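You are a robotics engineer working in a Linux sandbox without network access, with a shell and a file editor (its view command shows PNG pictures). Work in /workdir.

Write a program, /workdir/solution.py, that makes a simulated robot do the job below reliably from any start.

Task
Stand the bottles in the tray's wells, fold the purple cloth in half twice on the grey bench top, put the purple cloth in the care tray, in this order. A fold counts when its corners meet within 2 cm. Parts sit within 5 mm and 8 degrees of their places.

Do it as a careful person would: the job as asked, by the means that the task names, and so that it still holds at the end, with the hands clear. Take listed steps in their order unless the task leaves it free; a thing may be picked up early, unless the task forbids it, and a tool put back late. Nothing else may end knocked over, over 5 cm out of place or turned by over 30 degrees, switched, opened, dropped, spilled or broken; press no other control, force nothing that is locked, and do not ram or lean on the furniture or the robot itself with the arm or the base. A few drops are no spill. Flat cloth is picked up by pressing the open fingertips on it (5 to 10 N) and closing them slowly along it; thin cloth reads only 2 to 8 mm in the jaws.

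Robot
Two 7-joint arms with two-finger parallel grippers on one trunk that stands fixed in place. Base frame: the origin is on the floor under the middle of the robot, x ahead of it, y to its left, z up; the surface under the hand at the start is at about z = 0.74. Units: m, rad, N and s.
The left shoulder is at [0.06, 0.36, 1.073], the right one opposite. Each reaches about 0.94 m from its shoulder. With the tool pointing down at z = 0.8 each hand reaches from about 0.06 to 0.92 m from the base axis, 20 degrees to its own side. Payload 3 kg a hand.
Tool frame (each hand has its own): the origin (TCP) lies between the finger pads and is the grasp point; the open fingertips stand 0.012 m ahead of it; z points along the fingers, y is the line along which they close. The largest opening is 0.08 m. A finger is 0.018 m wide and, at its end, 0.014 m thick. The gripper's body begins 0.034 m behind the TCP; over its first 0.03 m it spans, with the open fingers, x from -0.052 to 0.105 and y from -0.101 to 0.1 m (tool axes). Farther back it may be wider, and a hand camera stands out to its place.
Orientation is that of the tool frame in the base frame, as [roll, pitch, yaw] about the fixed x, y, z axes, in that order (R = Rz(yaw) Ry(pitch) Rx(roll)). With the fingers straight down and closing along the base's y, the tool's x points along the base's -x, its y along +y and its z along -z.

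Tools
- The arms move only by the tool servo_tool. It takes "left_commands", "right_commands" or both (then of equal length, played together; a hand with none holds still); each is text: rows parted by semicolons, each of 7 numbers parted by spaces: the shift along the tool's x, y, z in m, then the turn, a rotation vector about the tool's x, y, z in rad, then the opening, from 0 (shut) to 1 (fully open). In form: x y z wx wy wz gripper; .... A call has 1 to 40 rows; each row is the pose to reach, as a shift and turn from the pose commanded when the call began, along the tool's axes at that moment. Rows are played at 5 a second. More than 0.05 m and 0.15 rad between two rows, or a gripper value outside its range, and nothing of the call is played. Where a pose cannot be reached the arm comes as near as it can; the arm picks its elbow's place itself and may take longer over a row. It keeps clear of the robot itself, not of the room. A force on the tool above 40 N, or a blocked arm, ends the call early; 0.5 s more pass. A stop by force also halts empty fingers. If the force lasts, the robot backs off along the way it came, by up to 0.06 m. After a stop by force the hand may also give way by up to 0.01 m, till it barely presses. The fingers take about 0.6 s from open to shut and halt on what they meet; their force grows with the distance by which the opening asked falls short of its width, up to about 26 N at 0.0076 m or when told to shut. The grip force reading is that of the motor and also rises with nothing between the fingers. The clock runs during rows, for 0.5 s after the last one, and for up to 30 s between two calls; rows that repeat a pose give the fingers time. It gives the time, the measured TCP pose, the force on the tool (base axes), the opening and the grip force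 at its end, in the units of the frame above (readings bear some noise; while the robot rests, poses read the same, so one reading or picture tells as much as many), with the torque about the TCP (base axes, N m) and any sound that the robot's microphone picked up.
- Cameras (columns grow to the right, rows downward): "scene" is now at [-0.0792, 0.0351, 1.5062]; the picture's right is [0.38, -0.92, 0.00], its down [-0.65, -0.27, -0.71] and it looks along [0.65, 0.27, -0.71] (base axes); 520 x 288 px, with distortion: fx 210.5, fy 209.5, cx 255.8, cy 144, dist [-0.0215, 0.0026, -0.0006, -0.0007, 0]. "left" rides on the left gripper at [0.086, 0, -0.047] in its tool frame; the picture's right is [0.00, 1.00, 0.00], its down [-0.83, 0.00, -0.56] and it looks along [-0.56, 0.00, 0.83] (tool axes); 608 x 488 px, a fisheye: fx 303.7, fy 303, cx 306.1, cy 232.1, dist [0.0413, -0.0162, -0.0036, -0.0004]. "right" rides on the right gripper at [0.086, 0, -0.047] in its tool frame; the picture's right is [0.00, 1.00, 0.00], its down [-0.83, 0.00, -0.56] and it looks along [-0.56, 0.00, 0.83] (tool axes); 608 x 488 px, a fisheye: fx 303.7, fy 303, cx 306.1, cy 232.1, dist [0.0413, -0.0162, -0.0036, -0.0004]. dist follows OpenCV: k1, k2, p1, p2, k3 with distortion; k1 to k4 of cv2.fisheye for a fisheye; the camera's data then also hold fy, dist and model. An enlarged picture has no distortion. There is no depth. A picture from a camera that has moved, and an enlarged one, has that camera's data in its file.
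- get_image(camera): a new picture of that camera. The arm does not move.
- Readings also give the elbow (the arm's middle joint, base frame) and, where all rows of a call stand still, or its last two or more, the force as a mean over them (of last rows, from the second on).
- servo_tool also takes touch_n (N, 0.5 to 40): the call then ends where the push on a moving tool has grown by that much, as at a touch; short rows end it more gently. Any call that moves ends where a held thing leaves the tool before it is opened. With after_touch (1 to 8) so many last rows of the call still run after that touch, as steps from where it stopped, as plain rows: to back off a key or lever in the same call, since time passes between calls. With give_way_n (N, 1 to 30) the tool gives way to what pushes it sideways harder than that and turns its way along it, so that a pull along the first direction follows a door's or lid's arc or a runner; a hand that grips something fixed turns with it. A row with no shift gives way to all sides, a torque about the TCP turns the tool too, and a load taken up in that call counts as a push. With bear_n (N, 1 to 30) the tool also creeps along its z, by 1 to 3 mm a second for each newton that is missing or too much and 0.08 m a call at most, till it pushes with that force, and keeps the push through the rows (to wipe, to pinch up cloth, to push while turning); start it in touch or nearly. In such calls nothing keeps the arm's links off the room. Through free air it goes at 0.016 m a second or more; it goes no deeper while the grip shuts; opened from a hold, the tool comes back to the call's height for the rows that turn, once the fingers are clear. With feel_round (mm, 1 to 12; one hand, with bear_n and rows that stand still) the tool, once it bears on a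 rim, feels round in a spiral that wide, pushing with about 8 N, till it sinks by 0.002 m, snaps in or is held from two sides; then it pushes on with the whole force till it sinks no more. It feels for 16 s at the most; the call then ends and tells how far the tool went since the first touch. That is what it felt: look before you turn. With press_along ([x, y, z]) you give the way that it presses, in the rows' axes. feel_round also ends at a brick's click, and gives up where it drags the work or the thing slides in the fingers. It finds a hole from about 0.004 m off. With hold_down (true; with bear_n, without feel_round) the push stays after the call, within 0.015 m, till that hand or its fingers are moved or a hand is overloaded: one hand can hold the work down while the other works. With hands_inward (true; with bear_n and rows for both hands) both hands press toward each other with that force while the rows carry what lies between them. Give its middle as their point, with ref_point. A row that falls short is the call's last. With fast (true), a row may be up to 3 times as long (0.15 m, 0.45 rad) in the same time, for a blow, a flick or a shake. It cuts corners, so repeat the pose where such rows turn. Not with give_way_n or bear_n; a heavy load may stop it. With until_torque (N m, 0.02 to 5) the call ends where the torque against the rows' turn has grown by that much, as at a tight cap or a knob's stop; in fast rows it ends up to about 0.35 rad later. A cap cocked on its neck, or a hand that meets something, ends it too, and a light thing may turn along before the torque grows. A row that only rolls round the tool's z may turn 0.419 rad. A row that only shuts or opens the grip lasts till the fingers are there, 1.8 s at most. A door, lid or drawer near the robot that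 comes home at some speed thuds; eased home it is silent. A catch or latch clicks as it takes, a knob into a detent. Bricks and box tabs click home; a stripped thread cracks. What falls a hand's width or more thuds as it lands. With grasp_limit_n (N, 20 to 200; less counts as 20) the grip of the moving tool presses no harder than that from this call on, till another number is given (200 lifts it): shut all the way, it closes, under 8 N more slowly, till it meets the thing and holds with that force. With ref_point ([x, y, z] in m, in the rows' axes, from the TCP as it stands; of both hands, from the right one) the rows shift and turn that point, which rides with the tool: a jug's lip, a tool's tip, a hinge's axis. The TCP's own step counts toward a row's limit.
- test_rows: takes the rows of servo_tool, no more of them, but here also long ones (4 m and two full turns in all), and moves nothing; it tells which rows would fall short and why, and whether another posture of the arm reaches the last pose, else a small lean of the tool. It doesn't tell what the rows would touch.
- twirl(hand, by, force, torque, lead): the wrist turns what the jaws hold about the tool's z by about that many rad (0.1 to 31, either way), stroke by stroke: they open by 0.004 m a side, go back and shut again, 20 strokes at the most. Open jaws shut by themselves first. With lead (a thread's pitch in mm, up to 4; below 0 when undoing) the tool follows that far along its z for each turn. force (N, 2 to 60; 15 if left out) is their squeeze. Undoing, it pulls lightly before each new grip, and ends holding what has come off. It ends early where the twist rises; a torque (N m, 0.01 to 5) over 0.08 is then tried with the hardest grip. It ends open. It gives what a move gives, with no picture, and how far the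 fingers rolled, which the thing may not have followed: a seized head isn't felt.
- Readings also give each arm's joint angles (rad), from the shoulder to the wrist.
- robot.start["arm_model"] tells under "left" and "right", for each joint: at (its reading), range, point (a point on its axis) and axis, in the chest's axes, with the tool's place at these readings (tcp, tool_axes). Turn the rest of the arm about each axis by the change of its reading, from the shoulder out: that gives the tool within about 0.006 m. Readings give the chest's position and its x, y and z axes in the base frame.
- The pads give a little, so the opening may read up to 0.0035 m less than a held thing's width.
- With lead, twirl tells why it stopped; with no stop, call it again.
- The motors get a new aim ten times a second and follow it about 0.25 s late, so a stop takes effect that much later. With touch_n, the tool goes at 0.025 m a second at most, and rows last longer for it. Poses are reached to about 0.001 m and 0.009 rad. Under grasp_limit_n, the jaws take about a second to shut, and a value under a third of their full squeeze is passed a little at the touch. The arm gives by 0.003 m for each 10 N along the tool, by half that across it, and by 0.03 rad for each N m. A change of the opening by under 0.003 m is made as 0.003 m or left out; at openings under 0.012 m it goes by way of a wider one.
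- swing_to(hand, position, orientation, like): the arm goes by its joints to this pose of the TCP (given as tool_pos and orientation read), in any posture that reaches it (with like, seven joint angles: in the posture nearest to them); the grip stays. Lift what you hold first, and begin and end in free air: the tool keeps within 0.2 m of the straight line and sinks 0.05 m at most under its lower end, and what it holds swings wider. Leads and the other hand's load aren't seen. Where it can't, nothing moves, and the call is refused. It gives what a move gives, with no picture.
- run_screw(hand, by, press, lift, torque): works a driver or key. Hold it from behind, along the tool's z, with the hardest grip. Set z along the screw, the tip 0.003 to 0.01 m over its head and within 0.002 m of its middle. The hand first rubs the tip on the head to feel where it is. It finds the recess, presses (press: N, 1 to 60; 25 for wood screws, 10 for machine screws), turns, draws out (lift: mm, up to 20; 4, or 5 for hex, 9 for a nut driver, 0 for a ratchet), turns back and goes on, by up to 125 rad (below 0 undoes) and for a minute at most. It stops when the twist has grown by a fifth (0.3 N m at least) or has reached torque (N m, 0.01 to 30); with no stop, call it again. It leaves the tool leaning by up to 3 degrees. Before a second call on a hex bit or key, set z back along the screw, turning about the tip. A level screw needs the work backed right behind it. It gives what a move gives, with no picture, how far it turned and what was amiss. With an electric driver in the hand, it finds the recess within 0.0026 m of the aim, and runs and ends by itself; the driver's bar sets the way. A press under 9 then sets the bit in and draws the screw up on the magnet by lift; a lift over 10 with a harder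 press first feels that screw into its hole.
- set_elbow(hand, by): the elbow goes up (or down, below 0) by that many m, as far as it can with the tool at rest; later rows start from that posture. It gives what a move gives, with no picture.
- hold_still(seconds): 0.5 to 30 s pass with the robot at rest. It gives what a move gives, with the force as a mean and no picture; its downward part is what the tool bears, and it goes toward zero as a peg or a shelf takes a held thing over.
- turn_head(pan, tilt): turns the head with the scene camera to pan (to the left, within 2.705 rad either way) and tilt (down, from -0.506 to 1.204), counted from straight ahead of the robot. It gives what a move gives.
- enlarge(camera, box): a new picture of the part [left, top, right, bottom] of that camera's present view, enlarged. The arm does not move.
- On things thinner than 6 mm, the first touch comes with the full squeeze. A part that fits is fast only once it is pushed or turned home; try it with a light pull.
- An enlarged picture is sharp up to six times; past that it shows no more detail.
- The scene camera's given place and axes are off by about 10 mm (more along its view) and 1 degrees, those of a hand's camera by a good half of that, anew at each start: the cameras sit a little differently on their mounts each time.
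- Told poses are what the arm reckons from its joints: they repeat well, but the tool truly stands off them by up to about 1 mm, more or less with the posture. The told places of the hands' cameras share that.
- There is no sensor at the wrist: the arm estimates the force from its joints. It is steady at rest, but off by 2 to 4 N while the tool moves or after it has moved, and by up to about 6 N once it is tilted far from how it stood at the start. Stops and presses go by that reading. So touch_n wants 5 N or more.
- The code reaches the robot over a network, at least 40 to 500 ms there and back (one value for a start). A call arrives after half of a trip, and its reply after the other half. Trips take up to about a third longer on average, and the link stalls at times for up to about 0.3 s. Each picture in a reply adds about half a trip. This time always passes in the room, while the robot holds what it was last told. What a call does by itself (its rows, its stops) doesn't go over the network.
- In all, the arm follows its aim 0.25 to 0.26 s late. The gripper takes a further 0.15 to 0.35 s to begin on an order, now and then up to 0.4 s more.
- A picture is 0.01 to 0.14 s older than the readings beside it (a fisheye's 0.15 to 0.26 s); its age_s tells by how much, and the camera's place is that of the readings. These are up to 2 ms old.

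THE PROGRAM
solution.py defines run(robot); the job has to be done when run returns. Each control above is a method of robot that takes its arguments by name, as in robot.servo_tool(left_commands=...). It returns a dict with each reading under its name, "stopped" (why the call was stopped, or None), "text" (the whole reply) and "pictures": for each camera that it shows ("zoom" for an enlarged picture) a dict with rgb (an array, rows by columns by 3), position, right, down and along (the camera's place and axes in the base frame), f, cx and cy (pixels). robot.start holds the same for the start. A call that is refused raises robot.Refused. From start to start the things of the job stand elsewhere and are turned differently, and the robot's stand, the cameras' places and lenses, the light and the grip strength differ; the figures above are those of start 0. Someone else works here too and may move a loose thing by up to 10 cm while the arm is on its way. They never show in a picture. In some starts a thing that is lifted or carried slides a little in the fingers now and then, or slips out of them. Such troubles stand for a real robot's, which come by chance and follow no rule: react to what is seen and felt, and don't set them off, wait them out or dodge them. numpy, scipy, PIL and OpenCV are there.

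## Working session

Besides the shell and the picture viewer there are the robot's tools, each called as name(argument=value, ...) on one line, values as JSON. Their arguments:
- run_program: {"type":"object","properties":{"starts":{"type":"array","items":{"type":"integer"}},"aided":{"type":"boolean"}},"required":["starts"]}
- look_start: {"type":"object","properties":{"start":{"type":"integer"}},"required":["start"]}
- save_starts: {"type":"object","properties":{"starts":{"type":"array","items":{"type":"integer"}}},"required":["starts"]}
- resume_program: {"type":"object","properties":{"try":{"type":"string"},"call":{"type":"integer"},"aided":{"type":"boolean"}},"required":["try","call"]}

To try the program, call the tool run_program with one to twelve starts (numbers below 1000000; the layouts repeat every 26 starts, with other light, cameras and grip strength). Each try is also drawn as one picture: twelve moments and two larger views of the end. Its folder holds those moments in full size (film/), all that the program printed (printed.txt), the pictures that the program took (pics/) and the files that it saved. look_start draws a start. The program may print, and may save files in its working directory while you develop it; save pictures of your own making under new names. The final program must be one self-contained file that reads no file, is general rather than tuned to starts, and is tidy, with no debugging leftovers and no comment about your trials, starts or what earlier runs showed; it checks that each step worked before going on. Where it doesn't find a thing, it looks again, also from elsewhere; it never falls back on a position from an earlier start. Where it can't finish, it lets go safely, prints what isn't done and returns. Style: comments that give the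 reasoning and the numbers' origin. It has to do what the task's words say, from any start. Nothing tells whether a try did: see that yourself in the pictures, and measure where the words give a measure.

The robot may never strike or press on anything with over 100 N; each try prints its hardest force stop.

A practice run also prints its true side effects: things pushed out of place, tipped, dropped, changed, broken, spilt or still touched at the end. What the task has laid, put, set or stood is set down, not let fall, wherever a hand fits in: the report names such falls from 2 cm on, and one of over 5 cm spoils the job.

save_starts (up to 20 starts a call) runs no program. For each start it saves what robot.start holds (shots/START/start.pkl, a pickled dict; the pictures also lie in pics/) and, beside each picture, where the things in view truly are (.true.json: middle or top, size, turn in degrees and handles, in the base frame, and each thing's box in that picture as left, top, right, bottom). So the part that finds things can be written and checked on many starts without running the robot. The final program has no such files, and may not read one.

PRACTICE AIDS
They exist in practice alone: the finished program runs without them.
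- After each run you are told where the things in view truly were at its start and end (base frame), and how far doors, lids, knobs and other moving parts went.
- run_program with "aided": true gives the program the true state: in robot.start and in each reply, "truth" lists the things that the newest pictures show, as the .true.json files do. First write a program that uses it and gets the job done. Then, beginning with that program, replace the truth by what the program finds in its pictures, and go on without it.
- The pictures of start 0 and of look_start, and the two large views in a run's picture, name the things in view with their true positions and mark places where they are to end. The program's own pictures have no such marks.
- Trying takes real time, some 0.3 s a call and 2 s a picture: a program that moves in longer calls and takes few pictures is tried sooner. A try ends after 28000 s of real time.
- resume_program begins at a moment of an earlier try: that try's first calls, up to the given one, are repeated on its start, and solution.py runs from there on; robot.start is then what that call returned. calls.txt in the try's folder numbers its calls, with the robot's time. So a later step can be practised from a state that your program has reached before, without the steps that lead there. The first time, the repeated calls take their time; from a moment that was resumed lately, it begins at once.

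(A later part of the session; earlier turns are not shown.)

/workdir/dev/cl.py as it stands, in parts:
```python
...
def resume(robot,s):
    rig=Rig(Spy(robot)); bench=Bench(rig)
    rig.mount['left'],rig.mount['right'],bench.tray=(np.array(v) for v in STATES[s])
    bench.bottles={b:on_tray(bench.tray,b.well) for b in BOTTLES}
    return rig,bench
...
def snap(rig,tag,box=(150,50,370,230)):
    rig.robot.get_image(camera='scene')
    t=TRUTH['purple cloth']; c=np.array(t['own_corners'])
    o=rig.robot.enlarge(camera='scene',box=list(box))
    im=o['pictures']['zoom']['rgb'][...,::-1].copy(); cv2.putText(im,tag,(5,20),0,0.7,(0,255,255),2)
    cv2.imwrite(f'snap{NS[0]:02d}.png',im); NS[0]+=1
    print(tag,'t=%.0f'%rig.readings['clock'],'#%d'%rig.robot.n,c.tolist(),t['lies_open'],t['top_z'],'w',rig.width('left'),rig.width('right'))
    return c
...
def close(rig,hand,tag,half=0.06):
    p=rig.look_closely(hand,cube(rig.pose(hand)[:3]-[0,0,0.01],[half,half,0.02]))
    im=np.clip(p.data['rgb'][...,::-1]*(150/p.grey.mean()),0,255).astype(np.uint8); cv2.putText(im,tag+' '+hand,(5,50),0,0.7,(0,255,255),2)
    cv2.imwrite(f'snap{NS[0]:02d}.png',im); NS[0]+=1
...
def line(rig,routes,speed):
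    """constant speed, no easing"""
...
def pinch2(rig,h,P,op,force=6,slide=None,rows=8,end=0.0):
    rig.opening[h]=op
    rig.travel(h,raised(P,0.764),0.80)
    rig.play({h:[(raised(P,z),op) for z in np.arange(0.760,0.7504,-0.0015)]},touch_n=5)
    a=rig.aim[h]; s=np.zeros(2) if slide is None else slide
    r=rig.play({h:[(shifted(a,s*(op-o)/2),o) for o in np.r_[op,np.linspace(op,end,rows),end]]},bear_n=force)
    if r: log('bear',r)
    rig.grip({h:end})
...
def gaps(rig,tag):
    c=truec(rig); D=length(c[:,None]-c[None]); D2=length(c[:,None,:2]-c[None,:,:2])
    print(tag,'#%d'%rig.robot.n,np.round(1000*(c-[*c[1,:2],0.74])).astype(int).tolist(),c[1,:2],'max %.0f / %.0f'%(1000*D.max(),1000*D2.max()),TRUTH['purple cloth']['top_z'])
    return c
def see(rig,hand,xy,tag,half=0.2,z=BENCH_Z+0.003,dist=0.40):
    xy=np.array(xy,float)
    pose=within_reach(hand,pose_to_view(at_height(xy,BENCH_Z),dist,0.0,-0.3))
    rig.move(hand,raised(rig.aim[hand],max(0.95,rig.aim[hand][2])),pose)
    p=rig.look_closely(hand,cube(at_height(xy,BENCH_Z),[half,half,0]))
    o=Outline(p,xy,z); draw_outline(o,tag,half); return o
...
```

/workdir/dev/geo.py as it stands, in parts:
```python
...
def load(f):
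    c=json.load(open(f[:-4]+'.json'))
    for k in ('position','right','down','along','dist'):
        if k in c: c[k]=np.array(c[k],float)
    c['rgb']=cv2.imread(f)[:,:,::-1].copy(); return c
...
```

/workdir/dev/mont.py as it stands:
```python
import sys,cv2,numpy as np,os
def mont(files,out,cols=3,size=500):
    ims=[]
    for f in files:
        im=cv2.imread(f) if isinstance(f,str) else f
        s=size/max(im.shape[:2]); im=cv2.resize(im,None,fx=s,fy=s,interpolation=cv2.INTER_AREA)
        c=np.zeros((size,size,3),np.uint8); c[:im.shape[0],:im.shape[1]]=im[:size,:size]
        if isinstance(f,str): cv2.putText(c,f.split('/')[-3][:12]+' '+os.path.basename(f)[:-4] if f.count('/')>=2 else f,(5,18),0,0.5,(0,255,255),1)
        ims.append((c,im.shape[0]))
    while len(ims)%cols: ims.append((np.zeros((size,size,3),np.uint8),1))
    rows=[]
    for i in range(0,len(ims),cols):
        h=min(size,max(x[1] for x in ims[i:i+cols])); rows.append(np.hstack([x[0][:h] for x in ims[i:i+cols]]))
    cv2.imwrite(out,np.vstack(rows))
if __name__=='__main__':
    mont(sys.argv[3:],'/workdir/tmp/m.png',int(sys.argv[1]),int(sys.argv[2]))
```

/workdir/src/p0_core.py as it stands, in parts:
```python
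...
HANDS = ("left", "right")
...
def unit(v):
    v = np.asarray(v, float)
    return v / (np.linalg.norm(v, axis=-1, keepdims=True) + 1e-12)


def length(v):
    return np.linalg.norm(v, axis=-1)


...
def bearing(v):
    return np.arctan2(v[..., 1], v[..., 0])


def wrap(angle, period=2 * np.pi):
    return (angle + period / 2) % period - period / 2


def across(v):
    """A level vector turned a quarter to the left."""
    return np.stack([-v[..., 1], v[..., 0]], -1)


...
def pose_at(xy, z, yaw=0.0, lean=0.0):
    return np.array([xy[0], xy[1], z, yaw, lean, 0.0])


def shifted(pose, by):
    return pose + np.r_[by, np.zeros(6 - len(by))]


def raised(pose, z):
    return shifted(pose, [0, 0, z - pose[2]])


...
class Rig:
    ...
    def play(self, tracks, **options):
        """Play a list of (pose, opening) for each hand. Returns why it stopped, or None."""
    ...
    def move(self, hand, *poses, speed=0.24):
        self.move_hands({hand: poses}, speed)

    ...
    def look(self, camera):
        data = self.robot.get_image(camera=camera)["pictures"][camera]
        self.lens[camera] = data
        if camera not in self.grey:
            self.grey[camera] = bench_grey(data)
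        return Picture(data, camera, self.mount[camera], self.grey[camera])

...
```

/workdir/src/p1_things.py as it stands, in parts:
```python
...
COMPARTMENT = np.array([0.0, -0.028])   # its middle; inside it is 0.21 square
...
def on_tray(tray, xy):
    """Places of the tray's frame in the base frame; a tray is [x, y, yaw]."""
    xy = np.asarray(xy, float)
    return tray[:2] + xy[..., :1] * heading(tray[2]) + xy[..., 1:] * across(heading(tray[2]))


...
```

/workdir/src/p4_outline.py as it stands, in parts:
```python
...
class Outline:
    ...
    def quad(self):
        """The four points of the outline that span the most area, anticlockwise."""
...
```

```bash
cd /workdir && cat src/p3_bottles.py src/p4_outline.py; cat dev/mk.sh dev/last.sh; cat dev/cl.py
```

```text
# ------------------------------------------------------------------------------ the bottle step

CAP_OPENING = 0.044         # 12 mm to spare on either side of a cap
STANDOFF = 0.07             # from this far back the camera sees a whole bottle


def backed_off(pose, by):
    return shifted(pose, -by * tool_axes(pose)[:, 2])


def best_yaw(hand, point, lean, obstacles):
    """The pose at a point with this lean that is in reach and clearest, or None."""
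    ahead = bearing(point - SHOULDER[hand])
    choices = []
    for turn in SIDE[hand] * np.arange(-3.2, 1.5, 0.2):
        pose = pose_at(point, point[2], ahead + turn, lean)
        if min(reach_left(hand, p) for p in (pose, backed_off(pose, STANDOFF), raised(pose, 0.98))) > 0:
            gap = min(hand_clearance(p, CAP_OPENING, obstacles)
                      for p in (pose, backed_off(pose, STANDOFF / 2)))
            if gap > 0.002:
                choices.append((min(gap, 0.015) - 0.002 * abs(wrap(pose[3])), tuple(pose)))
    return np.array(max(choices)[1]) if choices else None


def plan_carry(bench, hand, bottle, start, goal, floor):
    """Poses to take a bottle by its cap and to set it down, as upright as reach allows.

    A bottle is round, so the hand may turn on the way; only its lean has to stay.
    """
    obstacles = bench.obstacles(but=bottle)
    for lean in (0.0, 0.25, 0.45, -0.45, 0.65, -0.65, 0.85, -0.85, -1.05):
        take = best_yaw(hand, at_height(start, BENCH_Z + bottle.grip_height), lean, obstacles)
        if take is not None:
            put = best_yaw(hand, at_height(goal, floor + bottle.grip_height), lean, obstacles)
            if put is not None:
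                return take, put
    return None


def relay_place(bench, bottle):
    """A clear spot that both hands reach, for bottles that are too far for the left hand."""
    room = ndimage.distance_transform_edt(bench.bare & ~bench.cloth) * WORKSPACE.cell
    room = np.minimum(room, 0.06)
    for other, xy in bench.bottles.items():
        if other != bottle:
            room = np.minimum(room, length(WORKSPACE.xy - xy) - 0.04)
    farthest = np.max([length(WORKSPACE.xy - SHOULDER[hand][:2]) for hand in HANDS], axis=0)
    score = room - np.maximum(farthest - 0.74, 0) - 0.02 * length(WORKSPACE.xy - bench.bottles[bottle])
    return WORKSPACE.place(np.unravel_index(score.argmax(), score.shape))


def carrying_height(bench, bottle, start, goal):
    """The height for a bottle's foot on its way: low, so that it can't fall far."""
    obstacles = bench.obstacles(but=bottle)
    way = goal[:2] - start[:2]
    along = np.clip((obstacles[:, :2] - start[:2]) @ way / (way @ way + 1e-9), 0, 1)
    aside = length(obstacles[:, :2] - start[:2] - along[:, None] * way)
    return obstacles[aside < bottle.radius + 0.025, 2].max(initial=BENCH_Z + 0.01) + 0.015


def bottle_box(bottle, xy):
    return cube(at_height(xy, BENCH_Z + bottle.height / 2), [0.035, 0.035, bottle.height / 2 + 0.01])


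def holds_cap(rig, hand):
    return abs(rig.width(hand) - 2 * Bottle.CAP_RADIUS + 0.0015) < 0.004


def take_bottle(rig, hand, bottle, pose):
    """Come close, look again in case the bottle was moved meanwhile, and grip its cap."""
    rig.opening[hand] = CAP_OPENING
    rig.travel(hand, backed_off(pose, STANDOFF), CRUISE_Z)
    for _ in range(3):
        picture = rig.look_closely(hand, bottle_box(bottle, pose[:2]))
        xy, share = fit_bottle(picture, bottle, pose[:2])
        if share < 0.5:
            raise Setback(f"the {bottle.name} is not where it was seen")
        miss, pose = length(xy - pose[:2]), np.r_[xy, pose[2:]]
        if miss < 0.004:
            break
        rig.move(hand, backed_off(pose, STANDOFF))
    rig.move(hand, pose, speed=0.15)
    rig.settle(hand, pose)
    rig.grip({hand: 0.0})
    if not holds_cap(rig, hand):
        raise Setback(f"the fingers missed the cap of the {bottle.name}")


def let_go_of_bottle(rig, hand):
    rig.grip({hand: CAP_OPENING})
    rig.move(hand, backed_off(rig.aim[hand], STANDOFF), speed=0.15)


def held_bottle(rig, hand, bottle):
    """The held bottle's foot and axis, by a close look."""
    pose = rig.pose(hand)
    foot = pose[:3] - bottle.grip_height * UP
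    picture = rig.look_closely(hand, cube(foot + 0.04 * UP, [0.03, 0.03, 0.04]))
    seen_foot, axis, share = fit_held_bottle(picture, bottle, foot, UP)
    return (seen_foot, axis) if share > 0.4 else (foot, UP)


def carry_bottle(bench, hand, bottle, put, least=0.0):
    rig = bench.rig
    z = max(carrying_height(bench, bottle, rig.aim[hand], put), least) + bottle.grip_height
    rig.move(hand, raised(rig.aim[hand], z), raised(put, z), speed=0.2)
    if not holds_cap(rig, hand):
        raise Setback(f"the {bottle.name} slipped out of the fingers")


def set_on_bench(bench, hand, bottle, put):
    rig = bench.rig
    carry_bottle(bench, hand, bottle, put)
    rig.move(hand, shifted(put, [0, 0, 0.012]))
    rig.touch_down(hand, put[2] - 0.003)
    let_go_of_bottle(rig, hand)
    bench.bottles[bottle] = put[:2]


def set_in_well(bench, bottle, put):
    """Line the held bottle up with its well by sight, and lower it till it stands."""
    rig = bench.rig
    carry_bottle(bench, "left", bottle, put, least=TRAY_RIM_Z + 0.05)
    hover = rig.aim["left"][2]
    for _ in range(4):
        if not bench.check_tray():
            raise Setback("the tray is not where it was seen")
        foot, axis = held_bottle(rig, "left", bottle)
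        well = on_tray(bench.tray, bottle.well)
        over = shifted(rig.pose("left"), at_height(well, TRAY_RIM_Z + 0.005) - foot)
        rig.move("left", raised(over, hover), over, speed=0.15)
        rig.settle("left", over)
        rig.touch_down("left", over[2] - 0.034)
        # The well is 25 mm deep; a bottle on its rim has come down by 5 only.
        if over[2] - rig.pose("left")[2] > 0.024:
            let_go_of_bottle(rig, "left")
            bench.bottles[bottle] = well
            return
        rig.move("left", raised(over, hover), speed=0.15)
    raise Setback(f"the {bottle.name} would not go into its well")


def stand_bottle(bench, bottle):
    """One stage of a bottle's way: into its well, or to where the left hand can get it."""
    rig = bench.rig

    def spot(pictures):
        found = {kind: spot_bottle(pictures, kind) for kind in BOTTLES}
        bench.bottles.update({kind: xy for kind, xy in found.items() if xy is not None})
        return found[bottle]

    start = bench.search(spot)
    if start is None:
        raise Setback(f"the {bottle.name} is nowhere to be seen")
    plan = plan_carry(bench, "left", bottle, start, on_tray(bench.tray, bottle.well), TRAY_FLOOR_Z)
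    if plan is not None and abs(plan[0][4]) < 0.3:
        rig.park("right")
        take_bottle(rig, "left", bottle, plan[0])
        set_in_well(bench, bottle, plan[1])
        return True
    relay = relay_place(bench, bottle)
    plans = {hand: plan_carry(bench, hand, bottle, start, relay, BENCH_Z) for hand in HANDS}
    able = [hand for hand in HANDS if plans[hand] is not None]
    if not able:
        raise Setback(f"no hand can get at the {bottle.name}")
    hand = min(able, key=lambda hand: abs(plans[hand][0][4]))
    rig.park(*(other for other in HANDS if other != hand))
    take_bottle(rig, hand, bottle, plans[hand][0])
    set_on_bench(bench, hand, bottle, plans[hand][1])
    return False




# ------------------------------------------------------------------------------ the cloth's outline

CLOTH_SIDE = 0.283          # measured on the cloth lying flat


class Outline:
    """The cloth seen from above: points 1 mm apart, anticlockwise round it."""

    def __init__(self, picture, middle, z):
        grid = Grid(middle - 0.28, middle + 0.28, 0.001)
        points = at_height(grid.xy, z)
        seen = picture.sees(points)
        mask = seen & (purple(picture, picture.project(points)) > 0.5)
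        mask = ndimage.binary_fill_holes(largest_patch(ndimage.binary_opening(mask)))
        self.area = mask.sum() * grid.cell**2
        if self.area < 0.05 * CLOTH_SIDE**2:
            raise Setback("the cloth is not where it was seen")
        self.grid, self.mask, self.picture = grid, mask, picture
        self.whole = not (ndimage.binary_dilation(mask, iterations=3) & ~seen).any()
        self.middle = grid.xy[mask].mean(0)
        contour = max(cv2.findContours(mask.astype(np.uint8), cv2.RETR_EXTERNAL,
                                       cv2.CHAIN_APPROX_NONE)[0], key=len)[:, 0, ::-1]
        points = ndimage.gaussian_filter1d(grid.place(contour), 1.5, axis=0, mode="wrap")
        if enclosed(points) < 0:
            points = points[::-1]
        steps = np.cumsum(length(points - np.roll(points, 1, 0)))
        even = np.arange(0, steps[-1], 0.001)
        self.points = np.stack([np.interp(even, steps, axis, period=steps[-1])
                                for axis in points.T], 1)

    def covers(self, xy):
        return self.grid.read(self.mask, xy) > 0.5

    def quad(self):
        """The four points of the outline that span the most area, anticlockwise."""
        hull = cv2.convexHull(self.points.astype(np.float32))[:, 0].astype(float)
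        best = (0.0, None)
        for a in hull:
            # With a and c as a diagonal, the other two lie farthest from it on either side.
            aside = across(hull - a) @ (hull - a).T
            c = np.ptp(aside, axis=1).argmax()
            if np.ptp(aside[c]) > best[0]:
                best = (np.ptp(aside[c]), [a, hull[aside[c].argmin()], hull[c], hull[aside[c].argmax()]])
        return np.array(best[1])


def enclosed(polygon):
    """A polygon's area; below zero if it runs clockwise."""
    return (across(polygon) * np.roll(polygon, -1, 0)).sum() / 2
#!/bin/bash
cd /workdir; cat src/p[0-8]*.py dev/hooks.py "${@/#/dev/}" > solution.py; python3 -c "import ast;ast.parse(open('solution.py').read())"; date
#!/bin/bash
cd /workdir; d=$(ls -d runs/* | tail -1); python3 dev/mont.py ${1:-3} ${2:-600} $d/snap*.png; date
STATES={1:([0.0036,-0.0064,-0.0043,-0.0115,-0.0102,-0.0076],[0.0043,0,0.0035,-0.0005,0.0002,-0.0093],[0.6899,0.4086,1.6906]),
        11:([0.004,0.0015,0.0112,0.0033,-0.0002,-0.0032],[-0.0026,0.0018,-0.0013,-0.007,-0.0024,-0.0086],[0.5963,0.3746,2.2043])}
def resume(robot,s):
    rig=Rig(Spy(robot)); bench=Bench(rig)
    rig.mount['left'],rig.mount['right'],bench.tray=(np.array(v) for v in STATES[s])
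    bench.bottles={b:on_tray(bench.tray,b.well) for b in BOTTLES}
    return rig,bench
NS=[0]
def snap(rig,tag,box=(150,50,370,230)):
    rig.robot.get_image(camera='scene')
    t=TRUTH['purple cloth']; c=np.array(t['own_corners'])
    o=rig.robot.enlarge(camera='scene',box=list(box))
    im=o['pictures']['zoom']['rgb'][...,::-1].copy(); cv2.putText(im,tag,(5,20),0,0.7,(0,255,255),2)
    cv2.imwrite(f'snap{NS[0]:02d}.png',im); NS[0]+=1
    print(tag,'t=%.0f'%rig.readings['clock'],'#%d'%rig.robot.n,c.tolist(),t['lies_open'],t['top_z'],'w',rig.width('left'),rig.width('right'))
    return c
def press(rig,poses,opening,force=6,rows=8):
    hands=list(poses)
    rig.move_hands({h:[raised(poses[h],0.762)] for h in hands},speed=0.1)
    for h in hands:
        r=rig.play({h:[(raised(poses[h],z),opening) for z in np.arange(0.760,0.7504,-0.0015)]},touch_n=5)
        log('touch',rig.readings['text'][:400])
    r=rig.play({h:[(rig.aim[h],o) for o in np.r_[opening,np.linspace(opening,0,rows),0]] for h in hands},bear_n=force)
    if r: log('bear',rig.readings['text'][:400])
    rig.grip({h:0.0 for h in hands})
def pinch(rig,hand,xy,yaw,opening=0.04,top=0.82,**k):
    rig.opening[hand]=opening
    rig.travel(hand,pose_at(xy,top,yaw),0.88)
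    press(rig,{hand:pose_at(xy,top,yaw)},opening,**k)
    return rig.width(hand)
def close(rig,hand,tag,half=0.06):
    p=rig.look_closely(hand,cube(rig.pose(hand)[:3]-[0,0,0.01],[half,half,0.02]))
    im=np.clip(p.data['rgb'][...,::-1]*(150/p.grey.mean()),0,255).astype(np.uint8); cv2.putText(im,tag+' '+hand,(5,50),0,0.7,(0,255,255),2)
    cv2.imwrite(f'snap{NS[0]:02d}.png',im); NS[0]+=1
def corners(rig,tag):
    rig.robot.get_image(camera='scene'); c=np.array(TRUTH['purple cloth']['own_corners'])
    print(tag,'#%d'%rig.robot.n,c.tolist(),'w',rig.width('left'),rig.width('right')); return c
def top(rig,hand,xy,tag,half=0.22,yaw=0.0):
    pose=within_reach(hand,pose_to_view(at_height(xy,BENCH_Z),0.42,yaw,-0.3))
    rig.move(hand,raised(rig.aim[hand],max(0.95,rig.aim[hand][2])),pose)
    rig.robot.get_image(camera=hand)
    c=np.array(TRUTH['purple cloth']['own_corners'])
    p=rig.look_closely(hand,cube(at_height(xy,BENCH_Z),[half,half,0]))
    g=Grid(np.array(xy)-0.25,np.array(xy)+0.25,0.0007)
    px=p.project(at_height(g.xy[::-1,::-1],BENCH_Z+0.003)).astype(np.float32)
    im=cv2.remap(p.data['rgb'][...,::-1],px[...,0],px[...,1],cv2.INTER_CUBIC)
    im=np.clip(im*(150/p.grey.mean()),0,255).astype(np.uint8)
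    for i,q in enumerate(c):
        u=len(g.xy)-1-(q[:2]-g.low)/g.cell
        cv2.circle(im,(int(u[1]),int(u[0])),5,(0,255,0) if q[2]<0.75 else (0,200,255),1); cv2.putText(im,str(i),(int(u[1])+7,int(u[0])),0,0.6,(0,255,0),1)
    cv2.putText(im,tag,(5,50),0,0.7,(0,255,255),2)
    cv2.imwrite(f'snap{NS[0]:02d}.png',im); NS[0]+=1
    print(tag,'#%d'%rig.robot.n,c.tolist(),TRUTH['purple cloth']['lies_open'],TRUTH['purple cloth']['top_z'])
    return c
def both(rig,*pts,span,yc=0.02,speed=0.2,turn=np.pi/2):
    """pts: (x,z,tilt) with tilt>0: fingers point away from the robot"""
    R={h:[] for h in HANDS}
    for x,z,t in pts:
        for h in HANDS:
            R[h].append(np.array([x,yc+SIDE[h]*span/2,z,-SIDE[h]*turn,t*np.cos(turn),SIDE[h]*t*np.sin(turn)]))
    return R
def line(rig,routes,speed):
    """constant speed, no easing"""
    tracks={h:[] for h in routes}; at=dict(rig.aim)
    for goals in zip(*routes.values()):
        ways={h:g-at[h] for h,g in zip(routes,goals)}
        n=int(np.ceil(max(max(length(w[:3])/(speed/5),length(w[3:])/ROW_TURN) for w in ways.values())))
        for u in np.arange(1,n+1)/n:
            for h,w in ways.items(): tracks[h].append((at[h]+u*w,rig.opening[h]))
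        at.update(zip(routes,goals))
    r=rig.play(tracks)
    if r: print('STOP',r)
def release(rig,hands,opening=0.03):
    rig.grip({h:opening for h in hands})
    rig.move_hands({h:[raised(rig.aim[h],0.86)] for h in hands},speed=0.12)
def take_edge(rig,cl,cr,inside,inset=0.012,depth=0.016,opening=0.04,**k):
    d=unit(cl-cr); n=across(d); n=n*np.sign(n@(inside-cl))
    wl=pinch(rig,'left',cl-inset*d+depth*n,wrap(bearing(-d)+1.5)-1.5,opening=opening,**k)
    wr=pinch(rig,'right',cr+inset*d+depth*n,wrap(bearing(d)-1.5)+1.5,opening=opening,**k)
    print('widths',wl,wr)
    return length(rig.pose('left')[:2]-rig.pose('right')[:2])
def stretch(rig,most=0.42):
    s=length(rig.aim['left'][:2]-rig.aim['right'][:2])
    r=rig.play(rig.legs({h:[shifted(rig.aim[h],[0,SIDE[h]*(most-s)/2,0])] for h in HANDS},0.05),touch_n=5)
    s=length(rig.pose('left')[:2]-rig.pose('right')[:2])
    print('taut at',s,rig.readings['left_force'],rig.readings['right_force'],rig.width('left'),rig.width('right'))
    return s
def pair(v):
    x,y,z,th,s,lean,tilt=v
    d=heading(np.pi/2+th)
    return {h:np.array([*(np.array([x,y])+SIDE[h]*d*s/2),z,th-SIDE[h]*np.pi/2,lean,SIDE[h]*tilt]) for h in HANDS}
def pair_of(L,R,z,lean=0,tilt=0):
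    return np.array([*(L+R)/2,z,wrap(bearing(L-R)-np.pi/2),length(L-R),lean,tilt])
def pair_route(*vs,n=6):
    ps=[pair(vs[0])]+[pair(np.array(a)+(np.array(b)-np.array(a))*u) for a,b in zip(vs,vs[1:]) for u in np.arange(1,n+1)/n]
    return {h:[p[h] for p in ps] for h in HANDS}
def vz(v,z): v=np.array(v,float); v[2]=z; return v
def pinch2(rig,h,P,op,force=6,slide=None,rows=8,end=0.0):
    rig.opening[h]=op
    rig.travel(h,raised(P,0.764),0.80)
    rig.play({h:[(raised(P,z),op) for z in np.arange(0.760,0.7504,-0.0015)]},touch_n=5)
    a=rig.aim[h]; s=np.zeros(2) if slide is None else slide
    r=rig.play({h:[(shifted(a,s*(op-o)/2),o) for o in np.r_[op,np.linspace(op,end,rows),end]]},bear_n=force)
    if r: log('bear',r)
    rig.grip({h:end})
def truec(rig):
    rig.robot.get_image(camera='scene'); return np.array(TRUTH['purple cloth']['own_corners'])
def gaps(rig,tag):
    c=truec(rig); D=length(c[:,None]-c[None]); D2=length(c[:,None,:2]-c[None,:,:2])
    print(tag,'#%d'%rig.robot.n,np.round(1000*(c-[*c[1,:2],0.74])).astype(int).tolist(),c[1,:2],'max %.0f / %.0f'%(1000*D.max(),1000*D2.max()),TRUTH['purple cloth']['top_z'])
    return c
def see(rig,hand,xy,tag,half=0.2,z=BENCH_Z+0.003,dist=0.40):
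    xy=np.array(xy,float)
    pose=within_reach(hand,pose_to_view(at_height(xy,BENCH_Z),dist,0.0,-0.3))
    rig.move(hand,raised(rig.aim[hand],max(0.95,rig.aim[hand][2])),pose)
    p=rig.look_closely(hand,cube(at_height(xy,BENCH_Z),[half,half,0]))
    o=Outline(p,xy,z); draw_outline(o,tag,half); return o
def draw_outline(o,tag,half=0.2,marks=()):
    g=Grid(o.middle-half,o.middle+half,half/300); p=o.picture
    px=p.project(at_height(g.xy[::-1,::-1],BENCH_Z+0.003)).astype(np.float32)
    im=cv2.remap(p.data['rgb'][...,::-1],px[...,0],px[...,1],cv2.INTER_CUBIC)
    im=np.clip(im*(170/p.grey.mean()),0,255).astype(np.uint8)
    U=lambda q:tuple(int(v) for v in (len(g.xy)-1-(np.array(q)[:2]-g.low)/g.cell)[::-1])
    for q in o.points[::5]: cv2.circle(im,U(q),0,(255,255,0),-1)
    for i,q in enumerate(TRUTH.get('purple cloth',{}).get('own_corners',[])):
        cv2.circle(im,U(q),4,(0,255,0) if q[2]<0.75 else (0,200,255),1); cv2.putText(im,str(i),(U(q)[0]+7,U(q)[1]),0,0.6,(0,255,0),1)
    for q,t in marks:
        cv2.drawMarker(im,U(q),(0,0,255),cv2.MARKER_CROSS,10,1); cv2.putText(im,t,(U(q)[0]+5,U(q)[1]+18),0,0.6,(0,0,255),2)
    cv2.putText(im,tag,(5,50),0,0.7,(0,255,255),2)
    cv2.imwrite(f'snap{NS[0]:02d}.png',im); NS[0]+=1
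```

```bash
cd /workdir && cat dev/hooks.py dev/e4.py dev/e5.py dev/e6.py dev/e7.py dev/load.py dev/mont.py; ls runs; cat runs/025*/printed.txt | head -40
```

```text
# ---- development hooks
import functools, pickle, time
np.set_printoptions(suppress=True, linewidth=200, precision=4)
TRUTH = {}
def log(*a):
    with open('log.txt', 'a') as f: print(*a, file=f)
class Spy:
    def __init__(s, r):
        s.r = r; s.start = r.start; s.Refused = r.Refused; s.n = 0; s.see(r.start)
    def see(s, o):
        for t in o.get('truth') or []: TRUTH[t['name']] = t
    def __getattr__(s, name):
        def call(**kw):
            o = getattr(s.r, name)(**kw); s.n += 1; s.see(o)
            if name == 'servo_tool':
                for h in HANDS:
                    if h + '_commands' in kw:
                        log(f"  #{s.n} t={o['clock']:.1f} {h[0]} p={o[h+'_tool_pos']} F={o[h+'_force']} w={o[h+'_width']}", {k: v for k, v in kw.items() if 'commands' not in k} or '', (o['stopped'] or '')[:90], [f'{k}: {v}' for k, v in o.items() if 'sound' in k or 'heard' in k] or '')
            elif name in ('get_image', 'enlarge'): log(f"  #{s.n} {name} {kw['camera']}")
            return o
        return call
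def _short(v):
    if isinstance(v, Bottle): return v.name[:3]
    if isinstance(v, np.ndarray): return str(v) if v.size < 14 else f'array{v.shape}'
    if isinstance(v, (tuple, list)): return '(' + ', '.join(_short(x) for x in v[:6]) + ')'
    if isinstance(v, dict): return '{' + ', '.join(f'{_short(k)}: {_short(x)}' for k, x in v.items()) + '}'
    if isinstance(v, (float, np.floating)): return '%.4f' % v
    if isinstance(v, (str, int, bool, type(None), np.bool_)): return str(v)
    return type(v).__name__
def watch(*names):
    for n in names:
        if n not in globals(): continue
        def mk(f, n=n):
            @functools.wraps(f)
            def g(*a, **k):
                o = f(*a, **k); log(n, _short([x for x in a if not isinstance(x, (Picture, Rig, Bench, list))]), '->', _short(o)); return o
            return g
        globals()[n] = mk(globals()[n])
watch('spot_tray', 'fit_tray', 'fit_mounts', 'fit_bottle', 'fit_held_bottle', 'plan_carry', 'relay_place')
def run(robot):
    rig=Rig(Spy(robot)); bench=Bench(rig)
    bench.calibrate()
    for b in BOTTLES:
        for k in range(5):
            try:
                if stand_bottle(bench,b): break
            except Setback as e:
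                print(b.name,e); log('SETBACK',e)
                rig.grip({h:CAP_OPENING for h in HANDS})
    pics=bench.overview()
    cv2.imwrite('bare.png',np.stack([bench.cloth,bench.bare,bench.bare],-1).astype(np.uint8)*255)
    print('state',{h:np.round(rig.mount[h],4).tolist() for h in HANDS},np.round(bench.tray,4).tolist(),rig.robot.n)
    pickle.dump((rig.mount,bench.tray,rig.grey),open('state.pkl','wb'))
def run(robot):
    rig=Rig(Spy(robot))
    def tell(tag):
        o=rig.robot.get_image(camera='left')
        t=TRUTH['oil bottle']; p=rig.pose('left')
        print(tag,'t=%.1f'%rig.readings['clock'],p[:3],'w',rig.width('left'),np.array(t['centre'])-p[:3],t['tilt'])
    tell('start')
    try:
        for k in range(4):
            rig.move('left',shifted(rig.aim['left'],[0,0,0.03]),speed=0.06); tell('up')
        for k in range(6):
            rig.move('left',shifted(rig.aim['left'],[0,-0.06*(-1)**k,0]),speed=0.06+0.04*k); tell('side')
    except Setback as e:
        print(e); tell('slip')
def run(robot):
    rig,bench=resume(robot,1)
    for h in HANDS: rig.look(h)
    h='left'
    c=gaps(rig,'start')
    o=see(rig,h,[0.52,-0.05],'quarter',0.13); q=o.quad(); print(q)
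    sp=q[np.argsort(-q[:,1])[:2]]; n=across(unit(sp[0]-sp[1])); n*=np.sign(n@(o.middle-sp[0]))
    op=0.05; cl=0.04
    yaw=wrap(bearing(across(n)),np.pi)
    P=pose_at(sp.mean(0)+(cl-op/2)*n,0.8,yaw)
    pinch2(rig,h,P,op,6,n)
    gaps(rig,'pinched'); close(rig,h,'pinched',0.09)
    a=rig.aim[h]
    rig.move(h,shifted(a,[*(0.02*n),0.05]),shifted(a,[*(0.02*n),0.17]),speed=0.1)
    gaps(rig,'up'); close(rig,h,'up',0.12)
    ctr=on_tray(bench.tray,COMPARTMENT); t=heading(bench.tray[2]); yaw2=wrap(bearing(across(t)),np.pi)-np.pi
    yaw2=wrap(yaw2,np.pi)
    rig.move(h,pose_at(ctr-0.10*t+[0.03,0],0.93,yaw2),speed=0.12)
    gaps(rig,'there'); snap(rig,'there',(110,50,300,200))
    line(rig,{h:[pose_at(ctr-0.085*t+[0.025,0],0.885,yaw2),pose_at(ctr+0.03*t+[0.025,0],0.78,yaw2),pose_at(ctr+0.045*t+[0.025,0],0.762,yaw2)]},0.08)
    gaps(rig,'down'); close(rig,h,'down',0.12)
    rig.play({h:[(shifted(rig.aim[h],t*o_/2),o_) for o_ in (0.01,0.02,0.03,0.04,0.04)]})
    rig.move(h,raised(rig.aim[h],0.88),speed=0.1)
    gaps(rig,'free')
    o=see(rig,h,ctr,'in tray',0.14)
import re
def run(robot):
    rig=Rig(robot)
    def poses(c,th,s,lean,z):
        d=heading(np.pi/2+th)
        return {'left':pose_at(c+d*s/2,z,-np.pi/2+th,lean),'right':pose_at(c-d*s/2,z,np.pi/2+th,lean)}
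    rig.move_hands({h:[p] for h,p in poses(np.array([0.5,0.0]),0,0.3,0,1.0).items()})
    for c in ([0.53,0.16],[0.53,0.0],[0.53,-0.13],[0.60,0.16],[0.60,-0.13]):
      for lean in (0.15,0.3):
        out=[]
        for th in np.radians([-105,-90,-75,75,90,105]):
            best=None
            for s in (0.13,0.11,0.09):
                c0=np.array([0.5,0.0]); c=np.array(c)
                way=[poses(c0,th/2,0.26,lean,0.85),poses(c0,th,0.26,lean,0.85),poses(c0,th,s+0.03,lean,0.85),poses(c,th,s,lean,0.85),poses(c,th,s,lean,0.76)]
                t=robot.test_rows(**{h+'_commands':rig.rows(h,[(w[h],0.03) for w in way]) for h in HANDS})['text']
                if 'short' not in t: best=s
                else:
                    if best is None: best=''.join(f'{m[0][0]}{m[1]}{m[2][:12]}|{m[3]}' for m in re.findall(r'(\w+) hand would fall short: [^(]*\(row (\d): (?:the arm would )?([^;]*); short by ([\d.]+)',t)[:1])
                    break
            out.append(best)
        print(c,lean,out)
import glob,json,pickle,time,sys,os
src=''.join(open(f).read() for f in sorted(glob.glob('/workdir/src/p[0-8]*.py')))
exec(src)
np.set_printoptions(suppress=True,linewidth=200,precision=4)
def loadpic(f,camera,mount=np.zeros(6),grey=None):
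    c=json.load(open(f[:-4]+'.json'))
    for k in ('position','right','down','along','dist'):
        if k in c: c[k]=np.array(c[k],float)
    c['rgb']=cv2.imread(f)[:,:,::-1].copy()
    return Picture(c,camera,mount,bench_grey(c) if grey is None else grey)
def draw(pic,edges,im=None):
    im=pic.data['rgb'][...,::-1].copy() if im is None else im
    for e in edges:
        for u in pic.project(e.points): cv2.circle(im,(int(round(u[0]*8)),int(round(u[1]*8))),8,(0,255,0),-1,cv2.LINE_AA,3)
    return im
from mont import mont
import sys,cv2,numpy as np,os
def mont(files,out,cols=3,size=500):
    ims=[]
    for f in files:
        im=cv2.imread(f) if isinstance(f,str) else f
        s=size/max(im.shape[:2]); im=cv2.resize(im,None,fx=s,fy=s,interpolation=cv2.INTER_AREA)
        c=np.zeros((size,size,3),np.uint8); c[:im.shape[0],:im.shape[1]]=im[:size,:size]
        if isinstance(f,str): cv2.putText(c,f.split('/')[-3][:12]+' '+os.path.basename(f)[:-4] if f.count('/')>=2 else f,(5,18),0,0.5,(0,255,255),1)
        ims.append((c,im.shape[0]))
    while len(ims)%cols: ims.append((np.zeros((size,size,3),np.uint8),1))
    rows=[]
    for i in range(0,len(ims),cols):
        h=min(size,max(x[1] for x in ims[i:i+cols])); rows.append(np.hstack([x[0][:h] for x in ims[i:i+cols]]))
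    cv2.imwrite(out,np.vstack(rows))
if __name__=='__main__':
    mont(sys.argv[3:],'/workdir/tmp/m.png',int(sys.argv[1]),int(sys.argv[2]))
003_start1
004_start4
005_start10
005_start15
005_start4
006_start12
006_start17
006_start5
006_start9
007_start17
007_start2
007_start4
008_start0
008_start1
008_start11
008_start17
008_start21
008_start3
009_start0
010_start0
011_start1
012_start1
013_start1
014_start1
015_start1
016_start1
017_start1
018_start1
019_start1
020_start1
021_start1
022_start1
023_start1
024_start1
025_start1
start #3 [[-7, 2, 2], [0, 0, 2], [-6, 4, 20], [-12, -20, 2]] [ 0.439 -0.105] max 31 / 25 0.764
[[ 0.4266 -0.1211]
 [ 0.5761 -0.1282]
 [ 0.5979 -0.0044]
 [ 0.4552  0.0264]]
pinched #10 [[-8, 2, 2], [0, 0, 1], [-10, 0, 16], [-13, -21, 1]] [ 0.44  -0.106] max 26 / 25 0.769
up #13 [[-18, 4, 80], [0, 0, 61], [-12, -25, 70], [-8, -6, 48]] [ 0.459 -0.039] max 35 / 30 0.937
there #16 [[-20, -4, 86], [0, 0, 66], [-2, -27, 75], [-5, -7, 53]] [0.705 0.304] max 36 / 29 0.943
there t=484 #18 [[0.685, 0.299, 0.826], [0.704, 0.305, 0.806], [0.702, 0.279, 0.814], [0.699, 0.299, 0.793]] 0.09 0.943 w 0.0034 0.0396
down #20 [[-22, 5, 6], [0, 0, 13], [-5, -9, 26], [-2, -27, 9]] [0.691 0.356] max 38 / 38 0.782
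free #24 [[-21, 6, 6], [0, 0, 12], [-6, -10, 24], [-1, -27, 6]] [0.691 0.356] max 39 / 39 0.773
```

```bash
cd /workdir && python3 -c "
import json
d=json.load(open('shots/1/pics/'+sorted(__import__('os').listdir('shots/1/pics'))[0]))
" 2>/dev/null; ls shots/1 shots/1/pics; cat shots/1/pics/*scene.true.json | head -c 3500
```

```text
shots/1:
pics
start.pkl

shots/1/pics:
000_left.json
000_left.png
000_left.true.json
000_right.json
000_right.png
000_right.true.json
000_scene.json
000_scene.png
000_scene.true.json
{"time_s": 0.0, "things": [{"name": "care tray", "centre": [0.689, 0.408, 0.755], "size": [0.22, 0.276, 0.03], "yaw": 97.0, "tilt": 0, "foot_top_z": [0.74, 0.77], "box": [186, 104, 235, 142]}, {"name": "polish bottle", "centre": [0.607, -0.142, 0.795], "size": [0.04, 0.04, 0.11], "yaw": 56.0, "tilt": 0, "foot_top_z": [0.74, 0.85], "box": [307, 130, 319, 149]}, {"name": "cleaner bottle", "centre": [0.737, -0.103, 0.789], "size": [0.033, 0.033, 0.098], "yaw": 100.0, "tilt": 0, "foot_top_z": [0.74, 0.838], "box": [301, 113, 309, 130]}, {"name": "oil bottle", "centre": [0.544, 0.225, 0.783], "size": [0.026, 0.026, 0.086], "yaw": 33.0, "tilt": 0, "foot_top_z": [0.74, 0.826], "box": [235, 134, 241, 148]}, {"name": "purple cloth", "centre": [0.702, 0.105, 0.758], "corners": [[0.624, 0.167, 0.741], [0.658, 0.025, 0.744], [0.797, 0.074, 0.741], [0.714, 0.216, 0.751]], "top_z": 0.789, "own_corners": [[0.623, 0.108, 0.741], [0.658, 0.025, 0.744], [0.735, 0.132, 0.77], [0.624, 0.167, 0.741]], "lies_open": 0.24, "box": [247, 115, 280, 139]}, {"name": "grey bench top", "top": [0.749, -0.467, 0.74], "size": [1.996, 0.688], "yaw": -90.0}, {"name": "tray", "top": [0.717, 0.412, 0.745], "size": [0.21, 0.21], "yaw": 97.0}, {"name": "red plug", "centre": [0.531, -0.225, 0.746], "size":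 [0.012, 0.012, 0.049], "yaw": -90.0, "tilt": 90, "foot_top_z": [0.74, 0.752]}, {"name": "red lead", "centre": [0.631, -0.245, 0.743], "corners": [[0.554, -0.225, 0.746], [0.554, -0.265, 0.746], [0.69, -0.264, 0.742], [0.694, -0.229, 0.742]], "top_z": 0.746, "box": [326, 136, 337, 157]}, {"name": "red plug", "centre": [0.531, -0.265, 0.746], "size": [0.012, 0.012, 0.049], "yaw": -90.0, "tilt": 90, "foot_top_z": [0.74, 0.752]}, {"name": "yellow plug", "centre": [0.531, -0.31, 0.746], "size": [0.012, 0.012, 0.049], "yaw": -90.0, "tilt": 90, "foot_top_z": [0.74, 0.752]}, {"name": "yellow lead", "centre": [0.63, -0.33, 0.743], "corners": [[0.554, -0.31, 0.746], [0.554, -0.35, 0.746], [0.69, -0.342, 0.742], [0.69, -0.312, 0.742]], "top_z": 0.746, "box": [342, 137, 355, 159]}, {"name": "yellow plug", "centre": [0.531, -0.35, 0.746], "size": [0.012, 0.012, 0.049], "yaw": -90.0, "tilt": 90, "foot_top_z": [0.74, 0.752]}, {"name": "tape tray", "centre": [0.27, 0.624, 0.757], "size": [0.15, 0.07, 0.035], "yaw": 0.0, "tilt": 0, "foot_top_z": [0.74, 0.775], "box": [131, 162, 154, 178]}, {"name": "orange plug", "centre": [0.53, -0.461, 0.746], "size": [0.012, 0.012, 0.049], "yaw": -180.0, "tilt": 90, "foot_top_z": [0.74, 0.752], "box": [375, 165, 386, 168]}, {"name": "orange plug", "centre": [0.49, -0.461, 0.746], "size": [0.012, 0.012, 0.049], "yaw": 180.0, "tilt": 90, "foot_top_z": [0.74, 0.752], "box": [377, 172, 388, 176]}]}
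```

```bash
cd /workdir && cat > dev/e6.py <<'E'
def run(robot):
    rig,bench=resume(robot,1)
    for h in HANDS: rig.look(h)
    h='left'
    c=gaps(rig,'start')
    o=see(rig,h,[0.52,-0.05],'quarter',0.13); q=o.quad(); print(q)
    i=length(q-c[:,:2].mean(0)).argmin(); K=q[i]; nb=q[[(i+1)%4,i-1]]
    F=nb[nb[:,1].argmin()]; d=unit(F-K); n=across(d); n*=np.sign(n@(o.middle-K))
    op=0.06; cl=0.056
    yaw=wrap(bearing(across(n)),np.pi)
    P=pose_at(K+0.028*d+(cl-op/2)*n,0.8,yaw)
    pinch2(rig,h,P,op,6,None)
    gaps(rig,'pinched'); close(rig,h,'pinched',0.07)
    a=rig.aim[h]; g=unit(d+n)
    rig.move(h,shifted(a,[*(0.02*g),0.05]),shifted(a,[*(0.06*g),0.21]),speed=0.1)
    gaps(rig,'up'); close(rig,h,'up',0.12)
    ctr=on_tray(bench.tray,COMPARTMENT)
    # lay toward the corner away from the wells
    t=unit(on_tray(bench.tray,[-1,-1])-bench.tray[:2]); yaw2=yaw+wrap(bearing(t)-bearing(-g)); print(t,yaw2)
    rig.move(h,raised(rig.aim[h],0.97),pose_at(ctr-0.11*t,0.97,yaw2),speed=0.12)
    gaps(rig,'there'); snap(rig,'there',(110,50,300,200))
    line(rig,{h:[pose_at(ctr-0.10*t,0.93,yaw2),pose_at(ctr+0.05*t,0.785,yaw2),pose_at(ctr+0.07*t,0.762,yaw2)]},0.08)
    gaps(rig,'down'); close(rig,h,'down',0.09)
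    rig.play({h:[(rig.aim[h],o_) for o_ in (0.015,0.03,0.045,0.06,0.06)]})
    rig.move(h,raised(rig.aim[h],0.88),speed=0.1)
    gaps(rig,'free')
    o=see(rig,h,ctr,'in tray',0.14)
E
dev/mk.sh cl.py e6.py
```

```text
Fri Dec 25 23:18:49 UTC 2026
```

resume_program(try="023_start1", call=219, aided=true)

```text
start 1: the program ran to its end; ended at 511 s after 26 calls; force stops 0; side effects: none; picture: runs/026_start1/film.png
truly, at the start (base frame, m): care tray middle [0.689, 0.408, 0.755], turned 97.0 degrees; polish bottle middle [0.607, -0.142, 0.795], turned 56.0 degrees; cleaner bottle middle [0.737, -0.103, 0.789], turned 100.0 degrees; oil bottle middle [0.544, 0.225, 0.783], turned 33.0 degrees; purple cloth middle [0.702, 0.105, 0.758], its own corners [[0.623, 0.108, 0.741], [0.658, 0.025, 0.744], [0.735, 0.132, 0.77], [0.624, 0.167, 0.741]], 24% lying open; grey bench top top [0.749, -0.467, 0.74], turned -90.0 degrees; tray top [0.717, 0.412, 0.745], turned 97.0 degrees; red plug middle [0.531, -0.225, 0.746], turned -90.0 degrees; red lead middle [0.631, -0.245, 0.743]; red plug middle [0.531, -0.265, 0.746], turned -90.0 degrees; yellow plug middle [0.531, -0.31, 0.746], turned -90.0 degrees; yellow lead middle [0.63, -0.33, 0.743]; yellow plug middle [0.531, -0.35, 0.746], turned -90.0 degrees; tape tray middle [0.27, 0.624, 0.757], turned 0.0 degrees; orange plug middle [0.53, -0.461, 0.746], turned -180.0 degrees; orange plug middle [0.49, -0.461, 0.746], turned 180.0 degrees
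truly, at the end (base frame, m): care tray middle [0.689, 0.408, 0.755], turned 97.0 degrees; polish bottle middle [0.589, 0.327, 0.8], turned 49.0 degrees; cleaner bottle middle [0.579, 0.399, 0.794], turned 70.0 degrees; oil bottle middle [0.572, 0.467, 0.788], turned -8.0 degrees; purple cloth middle [0.733, 0.418, 0.751], its own corners [[0.786, 0.354, 0.749], [0.784, 0.362, 0.746], [0.794, 0.352, 0.766], [0.789, 0.352, 0.745]], 26% lying open; tray top [0.717, 0.412, 0.745], turned 97.0 degrees; orange plug middle [0.49, -0.461, 0.746], turned 180.0 degrees; orange plug middle [0.53, -0.461, 0.746], turned -180.0 degrees; yellow plug middle [0.531, -0.35, 0.746], turned -90.0 degrees; orange lead middle [0.51, -0.56, 0.743]; yellow plug middle [0.531, -0.31, 0.746], turned -90.0 degrees; red plug middle [0.531, -0.265, 0.746], turned -90.0 degrees; modular synthesizer middle [0.67, -0.535, 0.772], turned -90.0 degrees; yellow lead middle [0.63, -0.33, 0.743]; red plug middle [0.531, -0.225, 0.746], turned -90.0 degrees
start #3 [[-7, 2, 2], [0, 0, 2], [-6, 4, 20], [-12, -20, 2]] [ 0.439 -0.105] max 31 / 25 0.764
[[ 0.4266 -0.1211]
 [ 0.5769 -0.1283]
 [ 0.5981 -0.0045]
 [ 0.4549  0.0261]]
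pinched #10 [[-8, 1, 3], [0, 0, 0], [-7, -1, 28], [-19, -9, 0]] [ 0.446 -0.099] max 31 / 21 0.768
up #13 [[-7, -1, 208], [0, 0, 206], [-6, -2, 234], [-17, -4, 201]] [ 0.49  -0.056] max 35 / 17 0.974
[ 0.7865 -0.6175] 1.6905999999999999
there #16 [[2, -6, 217], [0, 0, 215], [2, -4, 242], [6, -14, 210]] [0.633 0.47 ] max 34 / 15 0.982
there t=492 #18 [[0.635, 0.464, 0.957], [0.633, 0.47, 0.955], [0.635, 0.466, 0.982], [0.639, 0.456, 0.95]] 0.11 0.982 w 0.0046 0.0396
down #20 [[1, -6, 9], [0, 0, 6], [1, -5, 34], [4, -10, 5]] [0.775 0.359] max 30 / 11 0.774
free #24 [[2, -8, 9], [0, 0, 6], [10, -10, 26], [5, -10, 5]] [0.784 0.362] max 24 / 14 0.769
```

```bash
cd /workdir && dev/last.sh 3 600
```

```text
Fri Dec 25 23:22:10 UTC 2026
```

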